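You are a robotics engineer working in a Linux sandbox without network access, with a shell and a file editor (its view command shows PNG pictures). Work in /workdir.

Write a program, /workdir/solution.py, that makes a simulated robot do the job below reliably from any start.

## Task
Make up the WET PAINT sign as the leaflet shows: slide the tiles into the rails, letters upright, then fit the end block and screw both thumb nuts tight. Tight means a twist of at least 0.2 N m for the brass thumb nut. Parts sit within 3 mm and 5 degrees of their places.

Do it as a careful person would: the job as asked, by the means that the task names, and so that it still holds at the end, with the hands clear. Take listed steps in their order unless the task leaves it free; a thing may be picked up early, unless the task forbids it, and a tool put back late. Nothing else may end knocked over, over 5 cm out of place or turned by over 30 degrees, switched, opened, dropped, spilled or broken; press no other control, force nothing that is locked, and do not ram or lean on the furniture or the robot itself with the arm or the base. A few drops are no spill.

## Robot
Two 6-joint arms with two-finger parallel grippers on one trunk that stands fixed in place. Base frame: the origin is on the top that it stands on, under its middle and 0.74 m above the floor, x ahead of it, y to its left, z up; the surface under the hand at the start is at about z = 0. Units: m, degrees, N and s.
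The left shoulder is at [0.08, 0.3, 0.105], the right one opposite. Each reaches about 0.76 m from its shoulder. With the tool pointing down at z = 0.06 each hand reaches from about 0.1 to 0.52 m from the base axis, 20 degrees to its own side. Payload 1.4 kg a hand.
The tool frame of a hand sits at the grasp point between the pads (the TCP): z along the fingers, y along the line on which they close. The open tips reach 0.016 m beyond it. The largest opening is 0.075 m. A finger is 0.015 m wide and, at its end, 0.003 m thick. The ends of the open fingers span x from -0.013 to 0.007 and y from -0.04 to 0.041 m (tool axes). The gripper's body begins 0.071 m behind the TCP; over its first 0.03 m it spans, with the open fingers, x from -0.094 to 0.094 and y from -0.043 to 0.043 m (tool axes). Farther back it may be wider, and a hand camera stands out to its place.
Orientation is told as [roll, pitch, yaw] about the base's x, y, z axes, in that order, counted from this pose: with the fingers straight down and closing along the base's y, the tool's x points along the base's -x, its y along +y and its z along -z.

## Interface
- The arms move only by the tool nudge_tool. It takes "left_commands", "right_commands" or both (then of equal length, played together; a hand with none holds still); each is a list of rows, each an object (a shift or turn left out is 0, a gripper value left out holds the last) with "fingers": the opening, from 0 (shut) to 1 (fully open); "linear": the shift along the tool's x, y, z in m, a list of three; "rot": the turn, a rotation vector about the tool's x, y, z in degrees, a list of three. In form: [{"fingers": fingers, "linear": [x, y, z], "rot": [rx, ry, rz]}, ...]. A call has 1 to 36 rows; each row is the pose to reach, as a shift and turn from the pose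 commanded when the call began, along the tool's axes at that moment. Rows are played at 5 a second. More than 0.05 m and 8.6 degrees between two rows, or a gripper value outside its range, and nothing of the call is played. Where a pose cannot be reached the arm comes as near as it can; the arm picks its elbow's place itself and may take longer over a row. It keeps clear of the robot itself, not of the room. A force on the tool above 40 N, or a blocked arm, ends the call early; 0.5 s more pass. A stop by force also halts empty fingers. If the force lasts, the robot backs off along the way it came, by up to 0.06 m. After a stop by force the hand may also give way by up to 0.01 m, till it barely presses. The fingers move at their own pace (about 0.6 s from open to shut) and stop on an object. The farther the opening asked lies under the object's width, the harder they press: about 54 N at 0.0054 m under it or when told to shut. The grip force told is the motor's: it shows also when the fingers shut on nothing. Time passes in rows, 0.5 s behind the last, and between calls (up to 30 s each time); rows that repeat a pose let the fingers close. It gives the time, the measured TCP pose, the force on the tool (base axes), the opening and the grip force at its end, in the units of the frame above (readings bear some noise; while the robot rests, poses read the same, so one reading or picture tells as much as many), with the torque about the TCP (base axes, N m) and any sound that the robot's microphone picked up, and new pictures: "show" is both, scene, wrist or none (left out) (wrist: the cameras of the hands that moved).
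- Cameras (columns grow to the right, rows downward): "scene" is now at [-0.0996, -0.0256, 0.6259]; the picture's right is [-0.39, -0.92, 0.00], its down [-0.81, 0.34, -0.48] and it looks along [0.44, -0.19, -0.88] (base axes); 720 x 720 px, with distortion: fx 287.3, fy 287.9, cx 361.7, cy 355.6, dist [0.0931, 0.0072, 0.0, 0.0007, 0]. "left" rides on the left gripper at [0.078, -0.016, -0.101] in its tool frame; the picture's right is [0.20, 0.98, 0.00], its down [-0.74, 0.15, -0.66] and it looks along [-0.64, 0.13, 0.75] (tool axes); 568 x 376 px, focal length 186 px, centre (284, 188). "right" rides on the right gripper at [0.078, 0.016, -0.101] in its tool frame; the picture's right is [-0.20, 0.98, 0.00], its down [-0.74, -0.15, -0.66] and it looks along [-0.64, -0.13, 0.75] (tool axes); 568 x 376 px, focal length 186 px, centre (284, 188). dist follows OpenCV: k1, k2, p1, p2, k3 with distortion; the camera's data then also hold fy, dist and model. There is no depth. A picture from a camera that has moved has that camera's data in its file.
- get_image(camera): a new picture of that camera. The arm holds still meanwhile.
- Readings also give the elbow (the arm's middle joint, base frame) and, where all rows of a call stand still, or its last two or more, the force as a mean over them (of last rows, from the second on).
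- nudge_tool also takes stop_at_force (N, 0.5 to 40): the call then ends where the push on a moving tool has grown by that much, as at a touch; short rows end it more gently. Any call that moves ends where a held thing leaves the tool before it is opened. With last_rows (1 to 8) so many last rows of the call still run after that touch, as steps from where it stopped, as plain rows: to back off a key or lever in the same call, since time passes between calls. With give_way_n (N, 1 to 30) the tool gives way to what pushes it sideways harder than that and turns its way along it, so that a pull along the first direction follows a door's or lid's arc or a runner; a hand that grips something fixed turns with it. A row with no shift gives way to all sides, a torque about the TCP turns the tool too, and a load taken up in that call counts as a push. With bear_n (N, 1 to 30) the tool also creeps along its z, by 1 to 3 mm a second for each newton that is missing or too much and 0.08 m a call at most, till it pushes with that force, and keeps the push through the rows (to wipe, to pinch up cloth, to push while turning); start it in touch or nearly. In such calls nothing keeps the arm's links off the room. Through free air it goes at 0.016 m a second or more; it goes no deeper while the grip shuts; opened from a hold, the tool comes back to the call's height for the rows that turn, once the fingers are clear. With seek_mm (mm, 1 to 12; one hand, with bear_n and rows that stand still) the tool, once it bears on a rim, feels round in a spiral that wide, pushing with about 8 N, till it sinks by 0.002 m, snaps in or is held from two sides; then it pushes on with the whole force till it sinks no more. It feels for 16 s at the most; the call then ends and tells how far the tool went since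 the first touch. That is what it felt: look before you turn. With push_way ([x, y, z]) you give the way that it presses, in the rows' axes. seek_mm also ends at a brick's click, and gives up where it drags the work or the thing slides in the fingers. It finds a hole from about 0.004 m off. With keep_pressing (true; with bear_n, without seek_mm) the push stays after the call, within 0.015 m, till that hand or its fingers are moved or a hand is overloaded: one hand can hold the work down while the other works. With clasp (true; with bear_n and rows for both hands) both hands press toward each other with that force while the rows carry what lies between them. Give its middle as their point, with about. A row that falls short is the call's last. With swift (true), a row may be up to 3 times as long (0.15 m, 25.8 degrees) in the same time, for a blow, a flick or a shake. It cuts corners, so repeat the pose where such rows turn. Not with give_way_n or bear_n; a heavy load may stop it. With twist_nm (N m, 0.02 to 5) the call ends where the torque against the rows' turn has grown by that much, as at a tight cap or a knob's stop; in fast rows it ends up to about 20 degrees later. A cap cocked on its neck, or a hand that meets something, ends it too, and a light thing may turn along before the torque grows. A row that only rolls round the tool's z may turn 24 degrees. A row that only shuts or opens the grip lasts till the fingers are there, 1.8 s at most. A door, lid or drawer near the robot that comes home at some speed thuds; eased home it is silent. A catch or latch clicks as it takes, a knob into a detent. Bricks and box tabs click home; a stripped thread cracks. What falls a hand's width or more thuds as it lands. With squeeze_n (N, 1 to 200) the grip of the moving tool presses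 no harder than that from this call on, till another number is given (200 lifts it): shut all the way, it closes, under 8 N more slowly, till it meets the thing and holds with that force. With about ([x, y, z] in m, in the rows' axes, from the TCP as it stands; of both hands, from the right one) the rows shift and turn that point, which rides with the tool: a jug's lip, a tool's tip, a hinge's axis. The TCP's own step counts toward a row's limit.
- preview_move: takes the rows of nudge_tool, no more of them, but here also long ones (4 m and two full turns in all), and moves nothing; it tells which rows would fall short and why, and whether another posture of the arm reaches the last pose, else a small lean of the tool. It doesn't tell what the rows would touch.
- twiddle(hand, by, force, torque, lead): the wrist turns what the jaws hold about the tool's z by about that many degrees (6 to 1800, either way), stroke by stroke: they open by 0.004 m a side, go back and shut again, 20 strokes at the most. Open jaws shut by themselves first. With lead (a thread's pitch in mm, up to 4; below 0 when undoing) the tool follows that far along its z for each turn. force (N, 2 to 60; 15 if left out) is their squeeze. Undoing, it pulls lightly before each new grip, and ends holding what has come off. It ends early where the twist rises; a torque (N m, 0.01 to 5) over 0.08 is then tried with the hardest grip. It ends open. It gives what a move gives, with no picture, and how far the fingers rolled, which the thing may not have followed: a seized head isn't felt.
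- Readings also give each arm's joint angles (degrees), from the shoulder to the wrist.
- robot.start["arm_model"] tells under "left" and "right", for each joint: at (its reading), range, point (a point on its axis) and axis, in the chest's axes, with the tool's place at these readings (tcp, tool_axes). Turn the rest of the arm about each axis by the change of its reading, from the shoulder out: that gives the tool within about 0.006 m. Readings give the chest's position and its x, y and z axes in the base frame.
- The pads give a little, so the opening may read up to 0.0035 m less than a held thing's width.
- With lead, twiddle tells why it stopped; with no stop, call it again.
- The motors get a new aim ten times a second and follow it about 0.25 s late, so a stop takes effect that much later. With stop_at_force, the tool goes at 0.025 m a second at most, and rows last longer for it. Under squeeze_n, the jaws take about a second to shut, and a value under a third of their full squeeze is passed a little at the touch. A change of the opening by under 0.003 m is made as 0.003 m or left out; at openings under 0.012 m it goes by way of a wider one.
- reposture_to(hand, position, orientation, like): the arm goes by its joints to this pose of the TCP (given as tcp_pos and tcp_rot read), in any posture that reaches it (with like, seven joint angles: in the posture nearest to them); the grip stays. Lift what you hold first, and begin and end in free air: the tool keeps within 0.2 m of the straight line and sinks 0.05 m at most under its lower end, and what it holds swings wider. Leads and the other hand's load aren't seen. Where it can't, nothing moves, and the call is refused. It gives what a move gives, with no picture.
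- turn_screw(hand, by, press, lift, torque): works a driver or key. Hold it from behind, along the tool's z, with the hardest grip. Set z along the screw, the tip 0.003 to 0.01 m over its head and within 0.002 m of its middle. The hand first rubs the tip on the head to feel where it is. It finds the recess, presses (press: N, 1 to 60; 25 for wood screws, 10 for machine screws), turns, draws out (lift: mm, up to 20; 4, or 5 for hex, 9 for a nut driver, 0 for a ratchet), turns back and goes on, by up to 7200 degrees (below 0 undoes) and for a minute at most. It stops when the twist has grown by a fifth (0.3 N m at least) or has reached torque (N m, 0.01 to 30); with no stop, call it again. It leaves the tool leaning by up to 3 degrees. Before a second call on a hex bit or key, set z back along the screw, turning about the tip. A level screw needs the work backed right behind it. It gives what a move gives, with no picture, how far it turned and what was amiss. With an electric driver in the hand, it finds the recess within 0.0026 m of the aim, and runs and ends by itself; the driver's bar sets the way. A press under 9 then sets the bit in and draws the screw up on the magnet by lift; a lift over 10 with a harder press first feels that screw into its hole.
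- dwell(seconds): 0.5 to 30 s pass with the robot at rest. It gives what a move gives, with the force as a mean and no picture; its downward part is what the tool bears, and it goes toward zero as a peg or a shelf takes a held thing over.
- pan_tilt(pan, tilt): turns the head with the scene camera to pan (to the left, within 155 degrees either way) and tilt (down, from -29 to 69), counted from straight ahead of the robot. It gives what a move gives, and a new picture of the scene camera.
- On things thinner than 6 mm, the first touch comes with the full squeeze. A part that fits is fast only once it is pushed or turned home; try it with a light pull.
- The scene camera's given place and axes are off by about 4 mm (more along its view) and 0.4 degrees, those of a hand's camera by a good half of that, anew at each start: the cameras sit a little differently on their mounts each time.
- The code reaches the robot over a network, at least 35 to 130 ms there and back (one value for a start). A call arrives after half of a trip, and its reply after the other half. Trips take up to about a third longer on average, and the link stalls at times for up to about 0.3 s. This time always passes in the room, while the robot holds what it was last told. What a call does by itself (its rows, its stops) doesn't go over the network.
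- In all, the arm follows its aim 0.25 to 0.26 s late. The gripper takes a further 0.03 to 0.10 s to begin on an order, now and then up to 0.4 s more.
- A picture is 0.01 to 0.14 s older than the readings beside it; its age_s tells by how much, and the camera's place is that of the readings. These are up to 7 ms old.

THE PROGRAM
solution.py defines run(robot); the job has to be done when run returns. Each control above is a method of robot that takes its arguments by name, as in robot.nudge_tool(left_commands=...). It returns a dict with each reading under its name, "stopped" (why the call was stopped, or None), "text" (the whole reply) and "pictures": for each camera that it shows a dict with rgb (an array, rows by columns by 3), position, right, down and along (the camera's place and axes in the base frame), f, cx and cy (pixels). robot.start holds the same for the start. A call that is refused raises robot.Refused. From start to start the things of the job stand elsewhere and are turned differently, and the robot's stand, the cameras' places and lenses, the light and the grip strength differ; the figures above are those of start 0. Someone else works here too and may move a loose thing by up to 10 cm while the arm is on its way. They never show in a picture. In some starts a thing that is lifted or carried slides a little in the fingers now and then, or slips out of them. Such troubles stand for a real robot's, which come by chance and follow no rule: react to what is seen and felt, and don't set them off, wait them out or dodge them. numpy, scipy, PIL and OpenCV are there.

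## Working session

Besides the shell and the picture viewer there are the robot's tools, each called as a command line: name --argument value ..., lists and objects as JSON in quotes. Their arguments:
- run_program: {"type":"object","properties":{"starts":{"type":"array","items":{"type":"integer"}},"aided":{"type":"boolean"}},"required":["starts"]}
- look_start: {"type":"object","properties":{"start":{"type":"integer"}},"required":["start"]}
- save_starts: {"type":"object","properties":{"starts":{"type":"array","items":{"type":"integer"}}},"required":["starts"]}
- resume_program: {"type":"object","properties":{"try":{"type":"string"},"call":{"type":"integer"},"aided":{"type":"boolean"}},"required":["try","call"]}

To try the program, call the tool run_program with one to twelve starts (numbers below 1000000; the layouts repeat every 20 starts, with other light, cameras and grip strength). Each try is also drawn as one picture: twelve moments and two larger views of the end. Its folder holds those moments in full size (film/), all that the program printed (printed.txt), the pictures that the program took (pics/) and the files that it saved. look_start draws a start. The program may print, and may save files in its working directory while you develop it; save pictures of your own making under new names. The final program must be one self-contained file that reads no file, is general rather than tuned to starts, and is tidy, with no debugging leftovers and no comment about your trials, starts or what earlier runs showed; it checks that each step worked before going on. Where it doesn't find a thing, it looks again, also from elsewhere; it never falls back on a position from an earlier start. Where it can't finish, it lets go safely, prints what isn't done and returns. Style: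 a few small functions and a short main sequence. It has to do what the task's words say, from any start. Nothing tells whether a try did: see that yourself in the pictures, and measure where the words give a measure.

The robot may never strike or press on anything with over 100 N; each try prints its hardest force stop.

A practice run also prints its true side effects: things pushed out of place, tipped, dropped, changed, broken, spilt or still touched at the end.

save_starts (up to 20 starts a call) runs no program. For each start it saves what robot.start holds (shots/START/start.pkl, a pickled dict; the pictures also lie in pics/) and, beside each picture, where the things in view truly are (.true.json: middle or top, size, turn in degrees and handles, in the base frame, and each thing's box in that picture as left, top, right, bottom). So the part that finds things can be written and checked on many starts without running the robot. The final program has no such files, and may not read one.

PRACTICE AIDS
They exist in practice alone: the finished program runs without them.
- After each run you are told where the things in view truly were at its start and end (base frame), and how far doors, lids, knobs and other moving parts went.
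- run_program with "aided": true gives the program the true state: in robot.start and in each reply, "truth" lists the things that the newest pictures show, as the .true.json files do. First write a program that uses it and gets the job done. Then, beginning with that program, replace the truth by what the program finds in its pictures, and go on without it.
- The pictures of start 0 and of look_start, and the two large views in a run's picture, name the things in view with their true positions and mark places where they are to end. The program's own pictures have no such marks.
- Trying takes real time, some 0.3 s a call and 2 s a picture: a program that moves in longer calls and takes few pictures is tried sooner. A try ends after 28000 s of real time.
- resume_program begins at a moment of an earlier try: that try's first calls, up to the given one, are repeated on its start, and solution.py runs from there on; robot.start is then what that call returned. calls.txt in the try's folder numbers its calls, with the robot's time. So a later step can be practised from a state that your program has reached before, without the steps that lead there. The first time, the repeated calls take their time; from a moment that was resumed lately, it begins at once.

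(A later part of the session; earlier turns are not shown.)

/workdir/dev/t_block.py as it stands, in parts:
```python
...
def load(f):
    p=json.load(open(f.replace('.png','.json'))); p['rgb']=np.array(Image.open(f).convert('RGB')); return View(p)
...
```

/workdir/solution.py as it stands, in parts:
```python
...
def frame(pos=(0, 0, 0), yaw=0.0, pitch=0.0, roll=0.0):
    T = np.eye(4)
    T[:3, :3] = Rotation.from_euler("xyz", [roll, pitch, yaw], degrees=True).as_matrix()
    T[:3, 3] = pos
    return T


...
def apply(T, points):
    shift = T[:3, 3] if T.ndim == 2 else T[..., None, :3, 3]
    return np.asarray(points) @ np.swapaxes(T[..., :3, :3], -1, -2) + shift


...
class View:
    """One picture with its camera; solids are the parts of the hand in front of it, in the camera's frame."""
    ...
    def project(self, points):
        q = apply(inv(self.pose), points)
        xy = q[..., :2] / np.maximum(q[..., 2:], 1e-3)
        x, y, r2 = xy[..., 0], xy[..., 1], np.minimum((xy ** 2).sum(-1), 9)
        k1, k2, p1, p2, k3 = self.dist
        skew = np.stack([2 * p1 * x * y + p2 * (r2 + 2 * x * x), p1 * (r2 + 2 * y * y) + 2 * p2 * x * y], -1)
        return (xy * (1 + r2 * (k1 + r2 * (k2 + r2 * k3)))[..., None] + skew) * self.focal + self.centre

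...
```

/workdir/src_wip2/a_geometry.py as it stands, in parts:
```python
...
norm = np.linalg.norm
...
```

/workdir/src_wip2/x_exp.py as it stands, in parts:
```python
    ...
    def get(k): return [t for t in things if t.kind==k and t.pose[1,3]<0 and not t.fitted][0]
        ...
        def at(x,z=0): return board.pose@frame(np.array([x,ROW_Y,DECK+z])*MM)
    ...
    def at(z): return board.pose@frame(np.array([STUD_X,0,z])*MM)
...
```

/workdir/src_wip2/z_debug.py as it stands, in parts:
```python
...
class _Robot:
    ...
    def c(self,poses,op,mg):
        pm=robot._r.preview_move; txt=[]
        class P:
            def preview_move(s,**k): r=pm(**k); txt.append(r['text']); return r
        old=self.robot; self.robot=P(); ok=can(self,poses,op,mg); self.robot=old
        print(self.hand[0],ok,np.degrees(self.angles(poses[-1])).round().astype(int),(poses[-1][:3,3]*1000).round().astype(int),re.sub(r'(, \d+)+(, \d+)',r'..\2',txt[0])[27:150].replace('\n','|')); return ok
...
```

run_program --starts '[560,561,566,573,574,575]'

```text
start 560: the program ran to its end; ended at 1948 s after 1084 calls; force stops 0; side effects: none; picture: runs/057_start560/film.png
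truly, at the start (base frame, m): railed sign board middle [0.305, -0.224, 0.019], turned 41.0 degrees; diamond tile middle [0.434, 0.081, 0.011], turned -88.0 degrees; letter w tile middle [0.465, -0.526, 0.011], turned -97.0 degrees; letter e tile middle [0.345, 0.169, 0.011], turned -88.0 degrees; letter t tile middle [0.262, 0.076, 0.011], turned -88.0 degrees; diamond tile middle [0.371, -0.59, 0.011], turned -97.0 degrees; letter p tile middle [0.259, 0.166, 0.011], turned -88.0 degrees; letter a tile middle [0.457, -0.6, 0.011], turned -97.0 degrees; letter i tile middle [0.431, 0.171, 0.011], turned -88.0 degrees; letter n tile middle [0.348, 0.079, 0.011], turned -88.0 degrees; letter t tile middle [0.38, -0.516, 0.011], turned -97.0 degrees; end block middle [0.392, -0.67, 0.01], turned -97.0 degrees; brass thumb nut middle [0.106, -0.461, 0.007], turned -152.0 degrees; brass thumb nut middle [0.257, -0.564, 0.011], turned -47.0 degrees; tile tray middle [0.346, 0.124, 0.007], turned -88.0 degrees; end block tray middle [0.371, -0.593, 0.007], turned -97.0 degrees
truly, at the end (base frame, m): railed sign board middle [0.303, -0.22, 0.019], turned 42.0 degrees; diamond tile middle [0.212, -0.253, 0.021], turned 42.0 degrees; letter w tile middle [0.245, -0.223, 0.021], turned 42.0 degrees; letter e tile middle [0.278, -0.194, 0.021], turned 42.0 degrees; letter t tile middle [0.311, -0.165, 0.021], turned 42.0 degrees; diamond tile middle [0.344, -0.136, 0.021], turned 42.0 degrees; letter p tile middle [0.261, -0.307, 0.021], turned 42.0 degrees; letter a tile middle [0.294, -0.277, 0.021], turned 42.0 degrees; letter i tile middle [0.326, -0.248, 0.021], turned 42.0 degrees; letter n tile middle [0.359, -0.218, 0.021], turned 42.0 degrees; letter t tile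 middle [0.392, -0.189, 0.021], turned 42.0 degrees; end block middle [0.405, -0.129, 0.02], turned 42.0 degrees; brass thumb nut middle [0.454, -0.184, 0.033], turned 157.0 degrees; brass thumb nut middle [0.355, -0.074, 0.033], turned 55.0 degrees; end block tray middle [0.371, -0.594, 0.007], turned -97.0 degrees; orange t-shirt middle [0.297, -0.84, 0.035], its own corners (two of the hem, then the upper outer ends) [[0.216, -0.835, 0.002], [0.292, -0.817, 0.001], [0.313, -0.938, 0.001], [0.236, -0.767, 0.003]], the middle of its top edge [0.389, -0.893, 0.002], 17% lying open

start 561: the program ran to its end; ended at 1354 s after 766 calls; force stops 0; side effects: none; picture: runs/057_start561/film.png
truly, at the start (base frame, m): railed sign board middle [0.308, -0.21, 0.019], turned 116.0 degrees; diamond tile middle [0.452, 0.074, 0.011], turned -91.0 degrees; letter w tile middle [0.451, -0.458, 0.011], turned -90.0 degrees; letter e tile middle [0.368, 0.166, 0.011], turned -91.0 degrees; letter t tile middle [0.28, 0.077, 0.011], turned -91.0 degrees; diamond tile middle [0.365, -0.534, 0.011], turned -90.0 degrees; letter p tile middle [0.282, 0.167, 0.011], turned -91.0 degrees; letter a tile middle [0.451, -0.533, 0.011], turned -90.0 degrees; letter i tile middle [0.454, 0.164, 0.011], turned -91.0 degrees; letter n tile middle [0.366, 0.076, 0.011], turned -91.0 degrees; letter t tile middle [0.365, -0.459, 0.011], turned -90.0 degrees; end block middle [0.395, -0.611, 0.01], turned -90.0 degrees; brass thumb nut middle [0.299, -0.514, 0.011], turned -6.0 degrees; brass thumb nut middle [0.123, -0.431, 0.007], turned 46.0 degrees; end block tray middle [0.365, -0.537, 0.007], turned -90.0 degrees; tile tray middle [0.367, 0.121, 0.007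], turned -91.0 degrees
truly, at the end (base frame, m): railed sign board middle [0.308, -0.21, 0.019], turned 116.0 degrees; diamond tile middle [0.315, -0.306, 0.021], turned 116.0 degrees; letter w tile middle [0.296, -0.267, 0.021], turned 116.0 degrees; letter e tile middle [0.276, -0.227, 0.021], turned 116.0 degrees; letter t tile middle [0.257, -0.188, 0.021], turned 116.0 degrees; diamond tile middle [0.237, -0.148, 0.021], turned 116.0 degrees; letter p tile middle [0.379, -0.274, 0.021], turned 116.0 degrees; letter a tile middle [0.36, -0.235, 0.021], turned 116.0 degrees; letter i tile middle [0.341, -0.195, 0.021], turned 116.0 degrees; letter n tile middle [0.322, -0.156, 0.021], turned 116.0 degrees; letter t tile middle [0.302, -0.116, 0.021], turned 116.0 degrees; end block middle [0.248, -0.087, 0.02], turned -63.0 degrees; brass thumb nut middle [0.344, -0.384, 0.014], turned 30.0 degrees; brass thumb nut middle [0.123, -0.431, 0.007], turned 46.0 degrees; end block tray middle [0.365, -0.537, 0.007], turned -90.0 degrees; orange t-shirt middle [0.297, -0.84, 0.035], its own corners (two of the hem, then the upper outer ends) [[0.216, -0.835, 0.002], [0.292, -0.817, 0.001], [0.313, -0.938, 0.001], [0.236, -0.767, 0.003]], the middle of its top edge [0.389, -0.893, 0.002], 17% lying open

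start 566: the program ran to its end; ended at 2074 s after 1058 calls; force stops 0; side effects: none; picture: runs/057_start566/film.png
truly, at the start (base frame, m): railed sign board middle [0.333, -0.097, 0.019], turned -81.0 degrees; diamond tile middle [0.449, 0.19, 0.011], turned -100.0 degrees; letter w tile middle [0.484, -0.4, 0.011], turned -89.0 degrees; letter e tile middle [0.38, 0.294, 0.011], turned -100.0 degrees; letter t tile middle [0.28, 0.221, 0.011], turned -100.0 degrees; diamond tile middle [0.399, -0.477, 0.011], turned -89.0 degrees; letter p tile middle [0.296, 0.309, 0.011], turned -100.0 degrees; letter a tile middle [0.485, -0.475, 0.011], turned -89.0 degrees; letter i tile middle [0.465, 0.279, 0.011], turned -100.0 degrees; letter n tile middle [0.364, 0.205, 0.011], turned -100.0 degrees; letter t tile middle [0.398, -0.402, 0.011], turned -89.0 degrees; end block middle [0.431, -0.553, 0.01], turned -89.0 degrees; brass thumb nut middle [0.233, -0.313, 0.007], turned 47.0 degrees; brass thumb nut middle [0.286, -0.418, 0.011], turned 158.0 degrees; tile tray middle [0.372, 0.25, 0.007], turned -100.0 degrees; end block tray middle [0.399, -0.48, 0.007], turned -89.0 degrees
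truly, at the end (base frame, m): railed sign board middle [0.336, -0.097, 0.019], turned -80.0 degrees; diamond tile middle [0.387, -0.176, 0.021], turned -80.0 degrees; letter w tile middle [0.364, -0.046, 0.021], turned -80.0 degrees; letter e tile middle [0.372, -0.089, 0.021], turned -80.0 degrees; letter t tile middle [0.316, -0.189, 0.021], turned -80.0 degrees; diamond tile middle [0.355, -0.003, 0.021], turned -80.0 degrees; letter p tile middle [0.285, -0.016, 0.021], turned -80.0 degrees; letter a tile middle [0.293, -0.059, 0.021], turned -80.0 degrees; letter i tile middle [0.301, -0.102, 0.021], turned -80.0 degrees; letter n tile middle [0.309, -0.146, 0.021], turned -80.0 degrees; letter t tile middle [0.379, -0.133, 0.021], turned -80.0 degrees; end block middle [0.361, -0.231, 0.02], turned -80.0 degrees; brass thumb nut middle [0.433, -0.218, 0.033], turned 25.0 degrees; brass thumb nut middle [0.288, -0.244, 0.033], turned 77.0 degrees; orange t-shirt middle [0.297, -0.74, 0.035], its own corners (two of the hem, then the upper outer ends) [[0.216, -0.735, 0.002], [0.292, -0.717, 0.001], [0.313, -0.838, 0.001], [0.236, -0.667, 0.003]], the middle of its top edge [0.389, -0.793, 0.002], 17% lying open; end block tray middle [0.402, -0.479, 0.007], turned -89.0 degrees

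start 573: the program ran to its end; ended at 1923 s after 1000 calls; force stops 0; side effects: none; picture: runs/057_start573/film.png
truly, at the start (base frame, m): railed sign board middle [0.352, -0.094, 0.019], turned -88.0 degrees; diamond tile middle [0.452, 0.188, 0.011], turned -92.0 degrees; letter w tile middle [0.449, -0.359, 0.011], turned -98.0 degrees; letter e tile middle [0.369, 0.281, 0.011], turned -92.0 degrees; letter t tile middle [0.28, 0.194, 0.011], turned -92.0 degrees; diamond tile middle [0.353, -0.421, 0.011], turned -98.0 degrees; letter p tile middle [0.283, 0.284, 0.011], turned -92.0 degrees; letter a tile middle [0.439, -0.433, 0.011], turned -98.0 degrees; letter i tile middle [0.455, 0.278, 0.011], turned -92.0 degrees; letter n tile middle [0.366, 0.191, 0.011], turned -92.0 degrees; letter t tile middle [0.364, -0.347, 0.011], turned -98.0 degrees; end block middle [0.372, -0.502, 0.01], turned -98.0 degrees; brass thumb nut middle [0.191, -0.237, 0.007], turned 44.0 degrees; brass thumb nut middle [0.264, -0.411, 0.011], turned 82.0 degrees; tile tray middle [0.368, 0.236, 0.007], turned -92.0 degrees; end block tray middle [0.353, -0.424, 0.007], turned -98.0 degrees
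truly, at the end (base frame, m): railed sign board middle [0.352, -0.095, 0.019], turned -88.0 degrees; diamond tile middle [0.39, -0.181, 0.021], turned -89.0 degrees; letter w tile middle [0.386, -0.049, 0.021], turned -89.0 degrees; letter e tile middle [0.387, -0.093, 0.021], turned -89.0 degrees; letter t tile middle [0.319, -0.183, 0.021], turned -88.0 degrees; diamond tile middle [0.385, -0.005, 0.021], turned -89.0 degrees; letter p tile middle [0.313, -0.007, 0.021], turned -88.0 degrees; letter a tile middle [0.314, -0.051, 0.021], turned -88.0 degrees; letter i tile middle [0.316, -0.095, 0.021], turned -88.0 degrees; letter n tile middle [0.317, -0.139, 0.021], turned -88.0 degrees; letter t tile middle [0.389, -0.137, 0.021], turned -89.0 degrees; end block middle [0.356, -0.232, 0.02], turned -88.0 degrees; brass thumb nut middle [0.43, -0.229, 0.033], turned -152.0 degrees; brass thumb nut middle [0.282, -0.234, 0.033], turned 22.0 degrees; orange t-shirt middle [0.297, -0.74, 0.035], its own corners (two of the hem, then the upper outer ends) [[0.216, -0.735, 0.002], [0.292, -0.717, 0.001], [0.313, -0.838, 0.001], [0.236, -0.667, 0.003]], the middle of its top edge [0.389, -0.793, 0.002], 17% lying open; end block tray middle [0.353, -0.424, 0.007], turned -98.0 degrees

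start 574: the program ran to its end; ended at 2299 s after 1136 calls; force stops 0; side effects: none; picture: runs/057_start574/film.png
truly, at the start (base frame, m): railed sign board middle [0.351, -0.187, 0.019], turned -91.0 degrees; diamond tile middle [0.41, 0.138, 0.011], turned -82.0 degrees; letter w tile middle [0.466, -0.439, 0.011], turned -84.0 degrees; letter e tile middle [0.313, 0.216, 0.011], turned -82.0 degrees; letter t tile middle [0.239, 0.116, 0.011], turned -82.0 degrees; diamond tile middle [0.389, -0.523, 0.011], turned -84.0 degrees; letter p tile middle [0.227, 0.205, 0.011], turned -82.0 degrees; letter a tile middle [0.474, -0.513, 0.011], turned -84.0 degrees; letter i tile middle [0.398, 0.228, 0.011], turned -82.0 degrees; letter n tile middle [0.324, 0.127, 0.011], turned -82.0 degrees; letter t tile middle [0.381, -0.448, 0.011], turned -84.0 degrees; end block middle [0.427, -0.596, 0.01], turned -84.0 degrees; brass thumb nut middle [0.165, -0.391, 0.007], turned 167.0 degrees; brass thumb nut middle [0.226, -0.319, 0.007], turned -19.0 degrees; tile tray middle [0.318, 0.172, 0.007], turned -82.0 degrees; end block tray middle [0.389, -0.526, 0.007], turned -84.0 degrees
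truly, at the end (base frame, m): railed sign board middle [0.352, -0.187, 0.019], turned -91.0 degrees; diamond tile middle [0.387, -0.275, 0.021], turned -91.0 degrees; letter w tile middle [0.388, -0.143, 0.021], turned -91.0 degrees; letter e tile middle [0.387, -0.187, 0.021], turned -91.0 degrees; letter t tile middle [0.315, -0.274, 0.021], turned -90.0 degrees; diamond tile middle [0.388, -0.099, 0.021], turned -91.0 degrees; letter p tile middle [0.317, -0.098, 0.021], turned -91.0 degrees; letter a tile middle [0.316, -0.142, 0.021], turned -91.0 degrees; letter i tile middle [0.316, -0.186, 0.021], turned -91.0 degrees; letter n tile middle [0.315, -0.23, 0.021], turned -91.0 degrees; letter t tile middle [0.387, -0.231, 0.021], turned -91.0 degrees; end block middle [0.351, -0.324, 0.02], turned -91.0 degrees; brass thumb nut middle [0.424, -0.324, 0.033], turned 75.0 degrees; brass thumb nut middle [0.276, -0.323, 0.033], turned 70.0 degrees; orange t-shirt middle [0.297, -0.79, 0.035], its own corners (two of the hem, then the upper outer ends) [[0.216, -0.785, 0.002], [0.292, -0.767, 0.001], [0.313, -0.888, 0.001], [0.236, -0.717, 0.003]], the middle of its top edge [0.389, -0.843, 0.002], 17% lying open; end block tray middle [0.389, -0.526, 0.007], turned -84.0 degrees

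start 575: the program ran to its end; ended at 1822 s after 989 calls; force stops 0; side effects: none; picture: runs/057_start575/film.png
truly, at the start (base frame, m): railed sign board middle [0.361, -0.089, 0.019], turned -93.0 degrees; diamond tile middle [0.398, 0.186, 0.011], turned -101.0 degrees; letter w tile middle [0.472, -0.393, 0.011], turned -85.0 degrees; letter e tile middle [0.331, 0.291, 0.011], turned -101.0 degrees; letter t tile middle [0.229, 0.22, 0.011], turned -101.0 degrees; diamond tile middle [0.393, -0.475, 0.011], turned -85.0 degrees; letter p tile middle [0.247, 0.308, 0.011], turned -101.0 degrees; letter a tile middle [0.479, -0.468, 0.011], turned -85.0 degrees; letter i tile middle [0.416, 0.274, 0.011], turned -101.0 degrees; letter n tile middle [0.313, 0.203, 0.011], turned -101.0 degrees; letter t tile middle [0.386, -0.4, 0.011], turned -85.0 degrees; end block middle [0.429, -0.549, 0.01], turned -85.0 degrees; brass thumb nut middle [0.159, -0.239, 0.007], turned 120.0 degrees; tile tray middle [0.322, 0.247, 0.007], turned -101.0 degrees; end block tray middle [0.393, -0.478, 0.007], turned -85.0 degrees; orange t-shirt middle [0.297, -0.74, 0.035], its own corners (two of the hem, then the upper outer ends) [[0.216, -0.735, 0.002], [0.292, -0.717, 0.001], [0.313, -0.838, 0.001], [0.236, -0.667, 0.003]], the middle of its top edge [0.389, -0.793, 0.002], 17% lying open
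truly, at the end (base frame, m): railed sign board middle [0.361, -0.09, 0.019], turned -93.0 degrees; diamond tile middle [0.393, -0.179, 0.021], turned -93.0 degrees; letter w tile middle [0.4, -0.047, 0.021], turned -93.0 degrees; letter e tile middle [0.397, -0.091, 0.021], turned -93.0 degrees; letter t tile middle [0.321, -0.175, 0.021], turned -93.0 degrees; diamond tile middle [0.402, -0.003, 0.021], turned -93.0 degrees; letter p tile middle [0.331, 0.001, 0.021], turned -93.0 degrees; letter a tile middle [0.328, -0.043, 0.021], turned -93.0 degrees; letter i tile middle [0.326, -0.087, 0.021], turned -93.0 degrees; letter n tile middle [0.323, -0.131, 0.021], turned -93.0 degrees; letter t tile middle [0.395, -0.135, 0.021], turned -93.0 degrees; end block middle [0.355, -0.227, 0.02], turned -93.0 degrees; brass thumb nut middle [0.428, -0.23, 0.033], turned 111.0 degrees; brass thumb nut middle [0.28, -0.222, 0.033], turned 55.0 degrees; orange t-shirt middle [0.297, -0.74, 0.035], its own corners (two of the hem, then the upper outer ends) [[0.216, -0.735, 0.002], [0.292, -0.717, 0.001], [0.313, -0.838, 0.001], [0.236, -0.667, 0.003]], the middle of its top edge [0.389, -0.793, 0.002], 17% lying open; end block tray middle [0.393, -0.478, 0.007], turned -85.0 degrees
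```

```bash
cd /workdir; for d in runs/057*; do echo "## $d"; grep "DROP\|LIES\|^tile\|^the end\|^a thumb\|^push\|^Not\|^The\|!!\|Trace\|Error" $d/out.txt | cut -c1-150 | head -30; done
```

```text
## runs/057_start560
 DROP * [292. -30.  46.] on board [ 116.5  155.8   46.  -103.1]
tile 1 of *WET*: dropped on purpose
 LIES 12 *  [292. -26.   0.] yaw -62 tilt 1 sup 1.00
 DROP block [ 475. -456.   48.] on board [ -20.2 -288.4   48.5 -152.8]
the end block: dropped on purpose
 LIES 77 block  [ 477. -460.    1.] yaw -101 tilt 1 sup 0.66
   !! odd 459 ['the right forearm leant on something, up to 4 N']
the end block: the block does not go onto the studs
 LIES 98 block  [ 475. -460.    1.] yaw -100 tilt 1 sup 0.68
 DROP nut [ 385. -402.   50.] on board [ -57.  -190.1   50.   143.4]
a thumb nut: dropped on purpose
 LIES 118 nut  [ 382. -403.    0.] yaw -180 tilt 0 sup 0.71
 DROP nut [ 193. -513.   49.] on board [-274.5 -148.7   48.9  136.5]
a thumb nut: dropped on purpose
 LIES 144 nut  [ 192. -515.    0.] yaw 180 tilt 0 sup 0.70
   !! odd 962 ['the right forearm leant on something, up to 9 N']
   !! odd 963 ['the right forearm leant on something, up to 5 N']
   !! odd 970 ['the right forearm leant on something, up to 5 N']
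The sign is made up.
## runs/057_start561
 DROP T [358.  13.  49.] on board [ 179.5 -148.2   49.6  139. ]
tile 4 of *WET*: dropped on purpose
 LIES 30 T  [359.  21.  10.] yaw -97 tilt 14 sup 0.98
 DROP block [ 440. -477.   46.] on board [-297.6   -9.2   47.7  159.5]
the end block: dropped on purpose
 LIES 86 block  [ 438. -477.   11.] yaw -84 tilt 3 sup 0.86
 DROP nut [ 333. -379.   49.] on board [-162.1   44.4   49.    79.7]
a thumb nut: dropped on purpose
 LIES 97 nut  [ 338. -392.   -1.] yaw 180 tilt 0 sup 0.63
a thumb nut: the nut sits badly in the hand
 LIES 104 standing nut  [ 338. -389.   -0.] yaw -149 tilt 1 sup 1.00
a thumb nut: no hand reaches the place
 LIES 107 standing nut  [ 337. -389.   -0.] yaw -150 tilt 1 sup 0.96
a thumb nut: no hand reaches the place
 LIES 116 nut  [ 336. -383.   13.] yaw -176 tilt 54 sup 0.68
a thumb nut: the nut is not where it was
 LIES 121 nut  [ 335. -382.   14.] yaw -179 tilt 56 sup 0.65
   !! call 743 ['right hand out of reach, : row 3 (row 3: joint 4 at its end (1 is at the shoulder); short by 0.004 m and 1.0 degrees)']
a thumb nut: the nut is not where it was
 LIES 126 standing nut  [ 340. -389.   -1.] yaw -150 tilt 1 sup 0.96
a thumb nut: no hand reaches the place
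Not done: a thumb nut and what follows it.
## runs/057_start566
tile 3 of *WET*: the E has been moved
 LIES 21 E  [398. 315.   4.] yaw -97 tilt 1 sup 1.00
 DROP E [301. 154.  48.] on board [-253.4    8.5   47.9  -12.1]
tile 3 of *WET*: dropped on purpose
 LIES 26 E  [300. 166.  10.] yaw -97 tilt 12 sup 0.88
 DROP block [ 442. -497.   46.] on board [411.5  44.5  46.9  -6.8]
the end block: dropped on purpose
 LIES 93 block  [ 442. -496.    6.] yaw -88 tilt 0 sup 0.93
 DROP nut [ 293. -334.   48.] on board [226.8 -77.7  47.2 -99.2]
a thumb nut: dropped on purpose
 LIES 104 nut  [ 296. -336.    0.] yaw -179 tilt 0 sup 0.71
 DROP nut [ 298. -376.   47.] on board [268.4 -81.9  47.4 -73.6]
a thumb nut: dropped on purpose
 LIES 128 upturned nut  [ 298. -414.    2.] yaw 180 tilt 0 sup 0.54
a thumb nut: the nut had fallen over
 LIES 134 standing nut  [ 205. -128.   -1.] yaw -0 tilt 0 sup 0.91
a thumb nut: the nut had fallen over
 LIES 140 nut  [289. 115.   1.] yaw -180 tilt 1 sup 0.71
The sign is made up.
## runs/057_start573
 DROP * [282. -60.  51.] on board [-35.6 -64.2  50.5  -4.3]
tile 5 of *WET*: dropped on purpose
 LIES 38 *  [281. -60.  23.] yaw -92 tilt 1 sup 0.98
tile 3 of PAINT: the I is not where it was
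 LIES 62 I  [362. 251.   4.] yaw -92 tilt 1 sup 1.00
 DROP block [ 379. -303.   45.] on board [211.6  23.   46.1  -2.9]
the end block: dropped on purpose
 LIES 93 block same [ 378. -290.    0.] yaw -90 tilt 0 sup 0.08
 DROP nut [ 271. -191.   47.] on board [  96.3  -80.4   46.5 -108.7]
a thumb nut: dropped on purpose
 LIES 104 nut  [ 272. -190.   22.] yaw -180 tilt 1 sup 0.93
 DROP nut [ 272. -365.   47.] on board [ 269.5  -84.2   47.  -119.6]
a thumb nut: dropped on purpose
 LIES 128 nut  [ 271. -364.    4.] yaw -180 tilt 1 sup 0.68
The sign is made up.
## runs/057_start574
 DROP P [244. 200.  49.] on board [-381.9 -111.5   49.9    8.7]
tile 1 of PAINT: dropped on purpose
 LIES 45 P  [245. 203.   4.] yaw -82 tilt 1 sup 0.98
 DROP block [ 421. -457.   44.] on board [270.9  81.2  46.3   4.6]
the end block: dropped on purpose
 LIES 86 block  [ 419. -455.    6.] yaw -87 tilt 0 sup 0.91
 DROP nut [ 345. -344.   48.] on board [159.8   2.1  47.8 -63.3]
a thumb nut: dropped on purpose
 LIES 97 upturned nut  [ 345. -372.   -2.] yaw -178 tilt 1 sup 0.11
a thumb nut: the nut had fallen over
 LIES 103 nut  [ 160. -390.    1.] yaw -180 tilt 0 sup 0.68
a thumb nut: the nut is not where it was
 LIES 126 standing nut  [ 183. -171.    0.] yaw -1 tilt 1 sup 1.00
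a thumb nut: the nut had fallen over
 LIES 132 nut  [157.  67.   1.] yaw -180 tilt 1 sup 0.64
 DROP nut [272.   1.  45.] on board [-185.5  -80.2   45.4 -107.5]
a thumb nut: dropped on purpose
 LIES 137 upturned nut  [306.   7.  -2.] yaw 179 tilt 1 sup 0.18
a thumb nut: the nut had fallen over
 LIES 149 standing nut  [217. -11.  -1.] yaw -59 tilt 1 sup 0.70
a thumb nut: the nut had fallen over
 LIES 155 nut  [152.  64.   0.] yaw 180 tilt 0 sup 0.68
The sign is made up.
## runs/057_start575
 DROP * [ 387. -479.   47.] on board [386.   52.4  46.8   8.3]
tile 1 of *WET*: dropped on purpose
 LIES 12 *  [ 386. -479.    4.] yaw -85 tilt 0 sup 0.98
 DROP block [ 436. -499.   45.] on board [401.8 103.   44.7   7.1]
the end block: dropped on purpose
 LIES 89 block  [ 435. -500.    4.] yaw -86 tilt 1 sup 0.97
 DROP nut [ 294. -217.   48.] on board [128.4 -54.9  47.6 -64.3]
a thumb nut: dropped on purpose
 LIES 100 nut  [ 293. -217.   25.] yaw 180 tilt 1 sup 0.89
 DROP nut [ 166. -396.   49.] on board [ 315.2 -171.    48.2  -86.5]
a thumb nut: dropped on purpose
 LIES 124 nut  [ 164. -395.    1.] yaw -180 tilt 1 sup 0.96
The sign is made up.
```

```bash
cd /workdir && grep -n "" runs/057_start560/out.txt | sed -n '/DROP block/,/LIES 98/p' | cut -c1-210; grep -n -B6 -A3 "odd 962" runs/057_start560/out.txt | cut -c1-200; grep -l "leant" runs/0[3-5]*/out.txt runs/04*/printed.txt 2>/dev/null
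```

```text
108: DROP block [ 475. -456.   48.] on board [ -20.2 -288.4   48.5 -152.8]
109:the end block: dropped on purpose
110: S75 board[305, -223, 0]:0.95 tray:0.82 tray:0.70 nut[256, -563, 4]:0.54 block[477, -460, 0]:0.83
111: plan block [ 477. -460.    0.] right turn 90 lean 0 op 56 0 calls 6
112: L76 c440 r [ 0.1  0.1  0.6 -0.  -0.   0. ] 
113: LIES 77 block  [ 477. -460.    1.] yaw -101 tilt 1 sup 0.66
114: plan block [ 477. -460.    1.] right turn 90 lean 8 op 56 0 calls 6
115: L78 c448 r [ 0.2  0.1 -0.1 -0.   0.   0. ] >block:0.65
116: L79 c450 r [-0.  -0.1  0.2 -0.   0.   0. ] >block:0.67
117:   !! odd 459 ['the right forearm leant on something, up to 4 N']
118: L80 c460 r [ 0.7 -0.1  0.3  0.  -0.2  0. ] >board:0.88 held [-0.4 -1.1 -1.7  0.5  2.9  0.5] 0.64 @[139.9  -8.5  48.5  -2. ] @[139.9  -8.5  48.5  -2. ]
119: L81 c462 r [-0.3  0.5  0.2 -0.   0.   0. ] >board:0.89 held [-0.7  0.2  1.  -0.1  0.1  0.1] 0.58 @[137.    1.6  41.   -0.2] @[137.    1.6  41.   -0.2]
120: L82 c467 r [-0.1  0.2 -0.2 -0.   0.   0. ] >board:0.87 held [-0.8 -0.  -0.5 -0.1  0.7  0.3] 0.60 @[137.7   1.3  39.6  -0.2] @[137.7   1.3  39.6  -0.2]
121:   settle left [-0.8 -0.1 -5.5 -0.  -0.   0.3] 5
122: L83 c482 r [ 0.5 -0.4 -0.   0.  -0.1 -0.1] >board:0.89 held [-0.1 -0.1  0.8  0.1  0.9 -0.1] 0.57 @[137.3  -1.4  45.6  -0. ] @[137.3  -1.4  45.6  -0. ]
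123: L84 c484 r [-0.8  0.1 -0.  -0.1  0.1  0. ] >board:0.87 held [-0.4 -0.2 -0.3  0.9  0.2 -0.1] 0.74 @[135.8   0.6  41.5  -0.2] @[135.8   0.6  41.5  -0.2]
124: L85 c496 r [ 1.  -0.2  0.1  0.1 -0.1 -0.1] >board:0.86 held [-0.2  0.3 -0.3  0.2  0.5  0.1] 0.70 @[137.9  -2.3  40.1  -0.3] @[137.9  -2.3  40.1  -0.3]
125:   settle left [ 0.1 -0.2 -5.4 -0.1 -0.   0. ] 5
126: L86 c515 r [ 0.1 -0.7 -0.4 -0.  -0.  -0. ] >board:0.85 held [ 0.3 -0.5  0.1  0.1  1.2 -0.3] 0.62 @[136.7  -1.6  46.3   0.1] @[136.7  -1.6  46.3   0.1]
127: L87 c517 r [-0.5  0.7  0.2 -0.   0.1  0.1] >board:0.84 held [ 0.4  0.   0.3 -0.3 -0.6 -0.2] 0.43 @[136.7   0.7  41.4   0.4] @[136.7   0.7  41.4   0.4]
128: L88 c519 r [ 0.3  0.1 -0.1  0.1  0.  -0. ] >board:0.85 held [-0.2  0.   0.2  0.1  0.6  0.2] 0.54 @[137.7   1.5  40.1  -0.2] @[137.7   1.5  40.1  -0.2]
129:   settle left [ 0.   0.3 -3.5 -0.   0.   0.2] 5
130: L89 c534 r [-0.2  0.2 -0.2 -0.1 -0.   0.1] >board:0.88 held [ 0.4 -0.4 -0.1 -0.4  0.9 -0.2] 0.41 @[136.1   1.   46.4   0.4] @[136.1   1.   46.4   0.4]
131: L90 c536 r [-0.3 -0.1  0.1 -0.   0.1  0. ] >board:0.84 held [-0.2  0.5 -0.2 -0.2  0.  -0. ] 0.39 @[135.6   1.1  40.4   0.1] @[135.6   1.1  40.4   0.1]
132:   settle left [-0.2 -0.6 -0.1 -0.   0.1 -0. ] 12
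133: L91 c549 r [ 0.3 -0.8 -0.1 -0.   0.1 -0.1] >board:0.84 held [ 0.2  0.2  0.6 -0.3 -0.1  0.1] 0.39 @[136.4  -0.9  38.9  -0.2] @[136.4  -0.9  38.9  -0.2]
134:   settle left [-0.6 -0.2 -3.8  0.1  0.2 -0. ] 5
135: L92 c563 r [ 0.1  0.5  0.2 -0.  -0.2  0.1] >board:0.85 held [ 0.2 -0.  -0.4  0.3  0.2 -0.1] 0.42 @[138.3  -0.9  48.7   0.1] @[138.3  -0.9  48.7   0.1]
136: L93 c565 r [-0.3 -0.5  0.1  0.   0.1 -0. ] >board:0.83 held [-0.2 -0.1  0.1  0.  -0.  -0. ] 0.47 @[136.9  -0.4  41.6   0.1] @[136.9  -0.4  41.6   0.1]
137: L94 c569 r [-0.   1.3 -0.2  0.  -0.   0.1] >board:0.83 held [ 0.1 -0.7  1.5  0.3 -0.7 -0.3] 0.60 @[140.1   1.8  37.7   0.3] @[140.1   1.8  37.7   0.3]
138:   settle left [-0.4  0.  -3.1 -0.2  0.3  0.2] 5
139:the end block: the block does not go onto the studs
140: L95 c586 r [ 0.2  0.   0.1 -0.  -0.   0. ]  held [ 1.   1.1 -1.7 -0.3  0.6  0.4] 0.89
141: S96 board[300, -223, 0]:0.93 tray:0.79 tray:0.84 block[471, -459, 0]:0.91 nut[256, -563, 4]:0.00
142: plan block [ 471. -459.   -0.] right turn 90 lean 8 op 56 0 calls 6
143: L97 c605 r [-0.8 -0.3  0.9 -0.1 -0.  -0.1] 
144: LIES 98 block  [ 475. -460.    1.] yaw -100 tilt 1 sup 0.68
229- L148 c931 r [ 0.3  0.   0.3 -0.  -0.   0. ] >board:0.99 held [ 0.4 -0.1  0.  -0.  -0.   0. ] 0.70 @[135.2 -75.2  42.3 119.9] @[135.2 -75.2  42.3 119.9]
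230- L149 c943 r [-0.2  0.5 -0.3  0.   0.   0. ] >board:0.96 held [ 0.   0.1 -0.  -0.  -0.   0. ] 0.73 @[137.6 -73.2  39.9 120.1] @[137.6 -73.2  39.9 120.1]
231-   settle left [ 1.3  0.5  0.9  0.1 -0.2 -0.1] 5
232- L150 c953 r [-0.   0.4  0.   0.1  0.1  0.1]  held [-0.1 -1.  -0.  -0.  -0.   0. ] 0.88 @[136.7 -73.6  31.7  50.3] @[136.7 -73.6  31.7  50.3]
233- strokes right lean 0 [  75. -123.]
234- L151 c961 r [ 0.1 -1.2  0.6  0.1 -0.  -0.2] >board:0.85 @[136.1 -74.4  32.3  -0.1]
235:   !! odd 962 ['the right forearm leant on something, up to 9 N']
236-   !! odd 963 ['the right forearm leant on something, up to 5 N']
237-   settle left [-0.5 -0.4 -6.  -0.1 -0.  -0.2] 4
238-   !! odd 970 ['the right forearm leant on something, up to 5 N']
runs/057_start560/out.txt
```

```bash
cd /workdir && python3 - <<'E'
import pickle
C=pickle.load(open('runs/057_start560/calls.pkl','rb'))
for n,k,t in C:
    if n in (458,459,460,961,962,963,970):
        key=[x for x in k if 'commands' in x][0]
        print(n,len(k[key]),{a:b for a,b in k.items() if 'commands' not in a}, [round(v,4) for v in k[key][-1]['linear']],[round(v,1) for v in k[key][-1]['rot']])
        print('   ',' | '.join(l for l in t.split('\n') if l.startswith('right') or 'leant' in l)[:420])
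E
```

```text
459 31 {} [0.1236, 0.3105, -0.0665] [-20.3, -2.8, -139.5]
    right_tcp_pos: [0.4122, -0.1319, 0.0719] | right_tcp_rot: [-0.7, -7.1, 129.0] | right_contact_force: [2.8, 1.5, 0.1] | right_mean force: [4.43, 2.37, -0.02] | right_wrist_torque: [0.01, -0.02, 0.0] | right_grip_width: 0.0479 | right_grip_force: 54.1 | right_joint angles: [28.8, 25.5, 0.0, 84.4, 70.7, 82.9, -100.2] | right_elbow: [0.1769, -0.2359, 0.3429] | right joints allow a turn about the tool's z of: [230.0, -10.
962 3 {} [-0.0024, -0.0008, 0.0186] [-0.1, 0.1, -0.4]
    right_tcp_pos: [0.4569, -0.1826, 0.0626] | right_tcp_rot: [-2.1, 1.2, 114.8] | right_contact_force: [-5.3, -4.1, -0.7] | right_wrist_torque: [0.06, 0.0, -0.05] | right_grip_width: 0.0417 | right_grip_force: 0.1 | right_joint angles: [23.0, 29.7, 0.0, 81.5, 66.6, 91.1, -91.9] | right_elbow: [0.199, -0.241, 0.334] | right joints allow a turn about the tool's z of: [220.0, -20.0] | the right forearm leant on something, 
963 1 {} [-0.0016, 0.001, -0.002] [-1.1, -0.0, -0.4]
    right_tcp_pos: [0.4562, -0.1819, 0.0637] | right_tcp_rot: [-1.3, 1.1, 115.0] | right_contact_force: [-3.1, -1.7, 0.1] | right_wrist_torque: [0.01, -0.01, 0.06] | right_grip_width: 0.0417 | right_grip_force: 0.1 | right_joint angles: [23.2, 30.3, 0.0, 80.2, 68.1, 91.1, -91.9] | right_elbow: [0.201, -0.2401, 0.333] | right joints allow a turn about the tool's z of: [220.0, -20.0] | the right forearm leant on something,
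970 36 {'twist_nm': 0.22} [0.0008, -0.0014, 0.0019] [-0.3, -1.9, 197.5]
    right_tcp_pos: [0.4561, -0.1875, 0.054] | right_tcp_rot: [1.8, -1.8, -82.6] | right_contact_force: [5.0, 1.0, 1.8] | right_wrist_torque: [-0.23, 0.2, 0.07] | right_grip_width: 0.0259 | right_grip_force: 53.4 | right_joint angles: [10.5, 29.8, 0.0, 82.9, 65.6, 91.9, 93.0] | right_elbow: [0.209, -0.2719, 0.3338] | right joints allow a turn about the tool's z of: [20.0, -220.0] | the right forearm leant on something, up
```

```bash
cd /workdir && ls runs/057_start560/film; grep -c . runs/057_start560/calls.txt; grep -i "leaflet" -r runs/057_start560/*.txt | head -3; grep -h "leant" runs/*/out.txt | wc -l; ls runs/057_start560/pics | head -3; ls runs/057_start560/pics | wc -l
```

```text
00_0s.png
01_65s.png
02_118s.png
03_190s.png
04_300s.png
05_469s.png
06_731s.png
07_912s.png
08_1088s.png
09_1350s.png
10_1599s.png
11_1948s.png
1084
4
000_left.json
000_left.png
000_right.json
322
```

View /workdir/runs/057_start560/film.png

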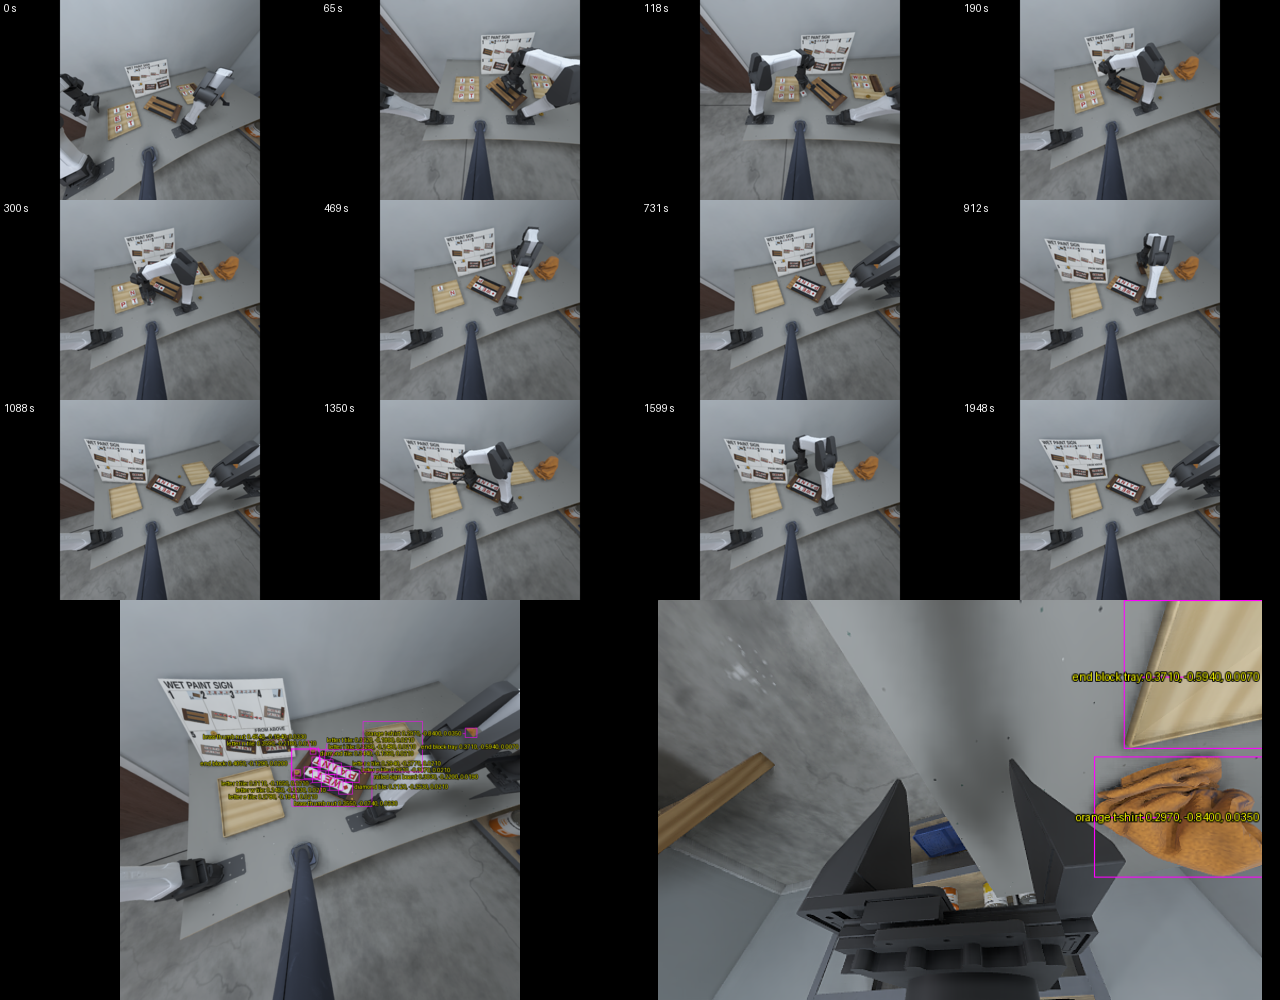

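```bash
cd /workdir && python3 - <<'E'
import json,glob
for s in range(20):
    seen=None
    for f in sorted(glob.glob(f'shots/{s}/pics/*.true.json')):
        d=json.load(open(f)); L=d if isinstance(d,list) else d.get('things',d)
        for t in L:
            if 'leaflet' in str(t.get('name','')): seen=t
    print(s,{k:v for k,v in seen.items() if k not in('name','box')} if seen else None)
E
python3 - <<'E'
import cv2,numpy as np
a=[cv2.imread(f'/workdir/runs/057_start560/film/{n}.png') for n in ('06_731s','08_1088s')]
print(a[0].shape)
cv2.imwrite('/workdir/tmp/v.png',np.hstack([x[60:460,:600] for x in a]))
E
```

```text
0 None
1 None
2 None
3 None
4 {'centre': [0.623, -0.082, 0.133], 'size': [0.42, 0.193, 0.265], 'yaw': -90.0, 'tilt': 0, 'foot_top_z': [0.0, 0.265]}
5 None
6 None
7 {'centre': [0.554, -0.183, 0.133], 'size': [0.42, 0.193, 0.265], 'yaw': -91.0, 'tilt': 0, 'foot_top_z': [0.0, 0.265]}
8 None
9 None
10 None
11 {'centre': [0.631, -0.107, 0.133], 'size': [0.42, 0.193, 0.265], 'yaw': -90.0, 'tilt': 0, 'foot_top_z': [0.0, 0.265]}
12 None
13 None
14 None
15 None
16 None
17 None
18 {'centre': [0.629, -0.146, 0.133], 'size': [0.42, 0.193, 0.265], 'yaw': -91.0, 'tilt': 0, 'foot_top_z': [0.0, 0.265]}
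19 None
(400, 640, 3)
```

View /workdir/tmp/v.png

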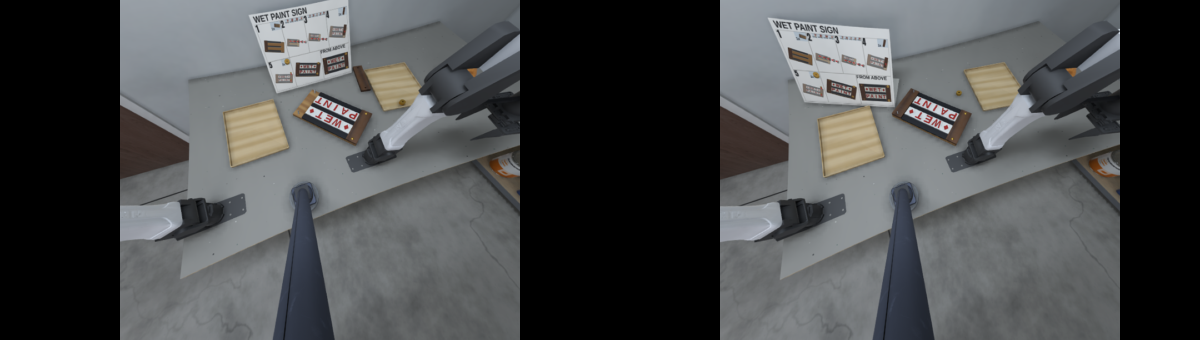

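```bash
cd /workdir && cat > dev/t_leaf.py <<'E'
import cv2,glob,json,sys,numpy as np,os,re
def proj(c,P):
    q=(P-np.array(c['position']))@np.array([c['right'],c['down'],c['along']]).T; xy=q[:,:2]/q[:,2:]; r2=(xy**2).sum(1,keepdims=True); d=c['dist']
    return xy*(1+d[0]*r2+d[1]*r2*r2)*c['f']+[c['cx'],c['cy']]
for pat in sys.argv[1:]:
  out=[]
  for d in sorted(glob.glob(f'runs/{pat}*')):
    sc=sorted(glob.glob(d+'/pics/*_scene.png')); fl=sorted(glob.glob(d+'/film/*.png'))
    if len(sc)<2 or not fl: continue
    cams=[json.load(open(s[:-3]+'json')) for s in sc]
    same=[k for k in range(1,len(sc)) if np.linalg.norm(np.array(cams[k]['along'])-cams[-1]['along'])<.02][0]
    a=cv2.resize(cv2.imread(sc[same],0),(400,400),interpolation=cv2.INTER_AREA).astype(np.float32); b=cv2.imread(fl[-1],0)[:,120:520].astype(np.float32)
    P=np.array([(0.58,-0.35,.1),(0.58,0.1,.1),(0.66,0.1,.27),(0.66,-0.35,.27)]); px=proj(cams[same],P)*400/720
    x0,y0=px.min(0).astype(int); x1,y1=px.max(0).astype(int)
    hp=lambda z:cv2.GaussianBlur(z,(0,0),.8)-cv2.GaussianBlur(z,(0,0),4)
    A,B=hp(a),hp(b); r=cv2.matchTemplate(B[y0-8:y1+8,x0-8:x1+8],A[y0:y1,x0:x1],cv2.TM_CCOEFF_NORMED); _,m,_,at=cv2.minMaxLoc(r)
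    out.append('%s%s:%.2f(%d,%d)'%(d.split('start')[1],'' if same==1 else '*',m,at[0]-8,at[1]-8))
  print(pat,' '.join(out))
E
python3 dev/t_leaf.py 057 045 044 043 042 041 040 039 038 037 036 035 2>&1 | cut -c1-400
```

```text
057 560*:0.12(0,6) 561:1.00(0,0) 566:1.00(0,0) 573*:1.00(0,0) 574*:0.04(0,-6) 575*:1.00(0,0)
045 400:0.28(4,-3) 401:1.00(0,0) 402*:1.00(0,0) 403*:1.00(0,0) 404:0.18(5,5) 405*:1.00(0,0) 406:1.00(0,0) 407:0.94(-1,-1) 408:1.00(0,0) 409*:1.00(0,0)
044 302*:1.00(0,0) 306:1.00(0,0) 314:1.00(0,0) 316:1.00(0,0) 317*:1.00(0,0) 318:1.00(0,0) 323:1.00(0,0) 343:1.00(0,0)
043 303:0.99(0,0)
042 300:0.29(3,-3) 303:0.99(0,0) 304:0.21(4,4) 307*:1.00(0,0) 308:1.00(0,0) 311:1.00(0,0) 321*:1.00(0,0) 330*:0.99(0,0)
041 301:0.99(1,-1) 305:1.00(0,0) 309*:1.00(0,0) 310*:1.00(0,0) 312:1.00(0,0) 313:1.00(0,0) 315:1.00(0,0) 319:1.00(0,0)
040 153*:1.00(0,0)
039 146*:1.00(0,0) 153:1.00(0,0) 154:1.00(0,0) 160:0.27(2,-3) 162*:1.00(0,0) 182:1.00(0,0) 183*:1.00(0,0) 202*:0.16(3,-1)
038 142:0.99(0,-1)
037 141:1.00(0,0) 142*:0.10(-8,-3) 147*:1.00(0,0) 151:1.00(0,0) 152:1.00(0,0) 158:1.00(0,0) 168:1.00(0,0) 169*:1.00(0,0)
036 140:0.25(6,-4) 144*:0.13(8,3) 156*:1.00(0,0) 157*:1.00(0,0) 163*:1.00(0,0)
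035 120*:1.00(0,0) 124*:0.15(8,4) 127:0.93(-1,-1) 131:1.00(0,0) 136:0.79(0,0) 137:1.00(0,0) 138*:1.00(0,0) 143*:1.00(0,0) 148:1.00(0,0) 149*:0.73(0,0)
```

```bash
cd /workdir && cat > dev/t_leaf2.py <<'E'
import cv2,glob,json,sys,numpy as np
ims=[]
for d in sys.argv[1:]:
    d=glob.glob('runs/'+d)[0]
    sc=sorted(glob.glob(d+'/pics/*_scene.png')); fl=sorted(glob.glob(d+'/film/*.png'))
    cams=[json.load(open(s[:-3]+'json')) for s in sc]
    same=[k for k in range(1,len(sc)) if np.linalg.norm(np.array(cams[k]['along'])-cams[-1]['along'])<.02][0]
    a=cv2.resize(cv2.imread(sc[same]),(400,400),interpolation=cv2.INTER_AREA); b=cv2.imread(fl[-1])[:,120:520]
    p=np.vstack([a[50:210,70:330],b[50:210,70:330]]); p=cv2.resize(p,None,fx=1.3,fy=1.3); cv2.putText(p,d[5:],(3,14),0,.5,(0,255,255),1); ims.append(p)
cv2.imwrite('tmp/v.png',np.hstack(ims))
E
python3 dev/t_leaf2.py 045_start400 045_start404 039_start202 057_start574
```

```text
(no output)
```

View /workdir/tmp/v.png

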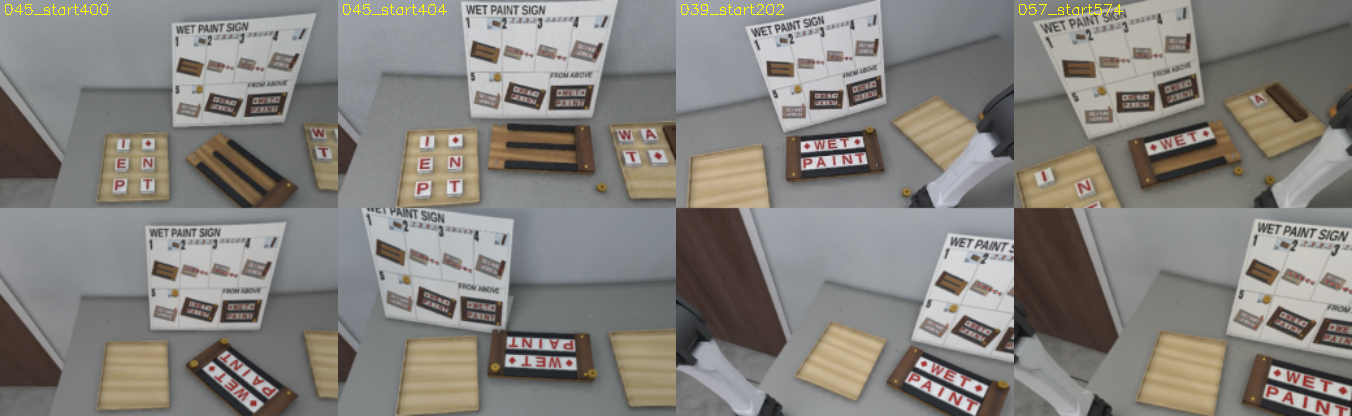

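```bash
cd /workdir && cat > dev/t_leaf3.py <<'E'
import sys,pickle,json,glob; sys.path.insert(0,'/workdir')
from solution import *
ims=[]
for s in (4,7,11,18):
    st=pickle.load(open(f'shots/{s}/start.pkl','rb')); v=View(st['pictures']['scene'])
    d=json.load(open(f'shots/{s}/pics/000_scene.true.json')); L=d if isinstance(d,list) else d.get('things',d)
    t=[t for t in L if 'leaflet' in t['name']]
    if not t: print(s,'none'); continue
    t=t[0]; T=frame((*t['centre'][:2],0),t['yaw']+90)
    im=cv2.resize(v.rgb[:,:,::-1].astype(np.uint8),None,fx=2,fy=2,interpolation=cv2.INTER_CUBIC)
    P=np.array([(x,y,z) for x in (-.0965,.0965) for y in(-.21,.21) for z in (0,.265)]); px=v.project(apply(T,P))*2+.5
    for p in px: cv2.circle(im,tuple(p.astype(int).tolist()),3,(0,0,255),-1)
    c=px.mean(0).astype(int); ims.append(im[max(c[1]-190,0):max(c[1]-190,0)+380,c[0]-230:c[0]+230])
cv2.imwrite('tmp/v.png',np.hstack(ims[:3]))
E
python3 dev/t_leaf3.py
```

```text
(no output)
```

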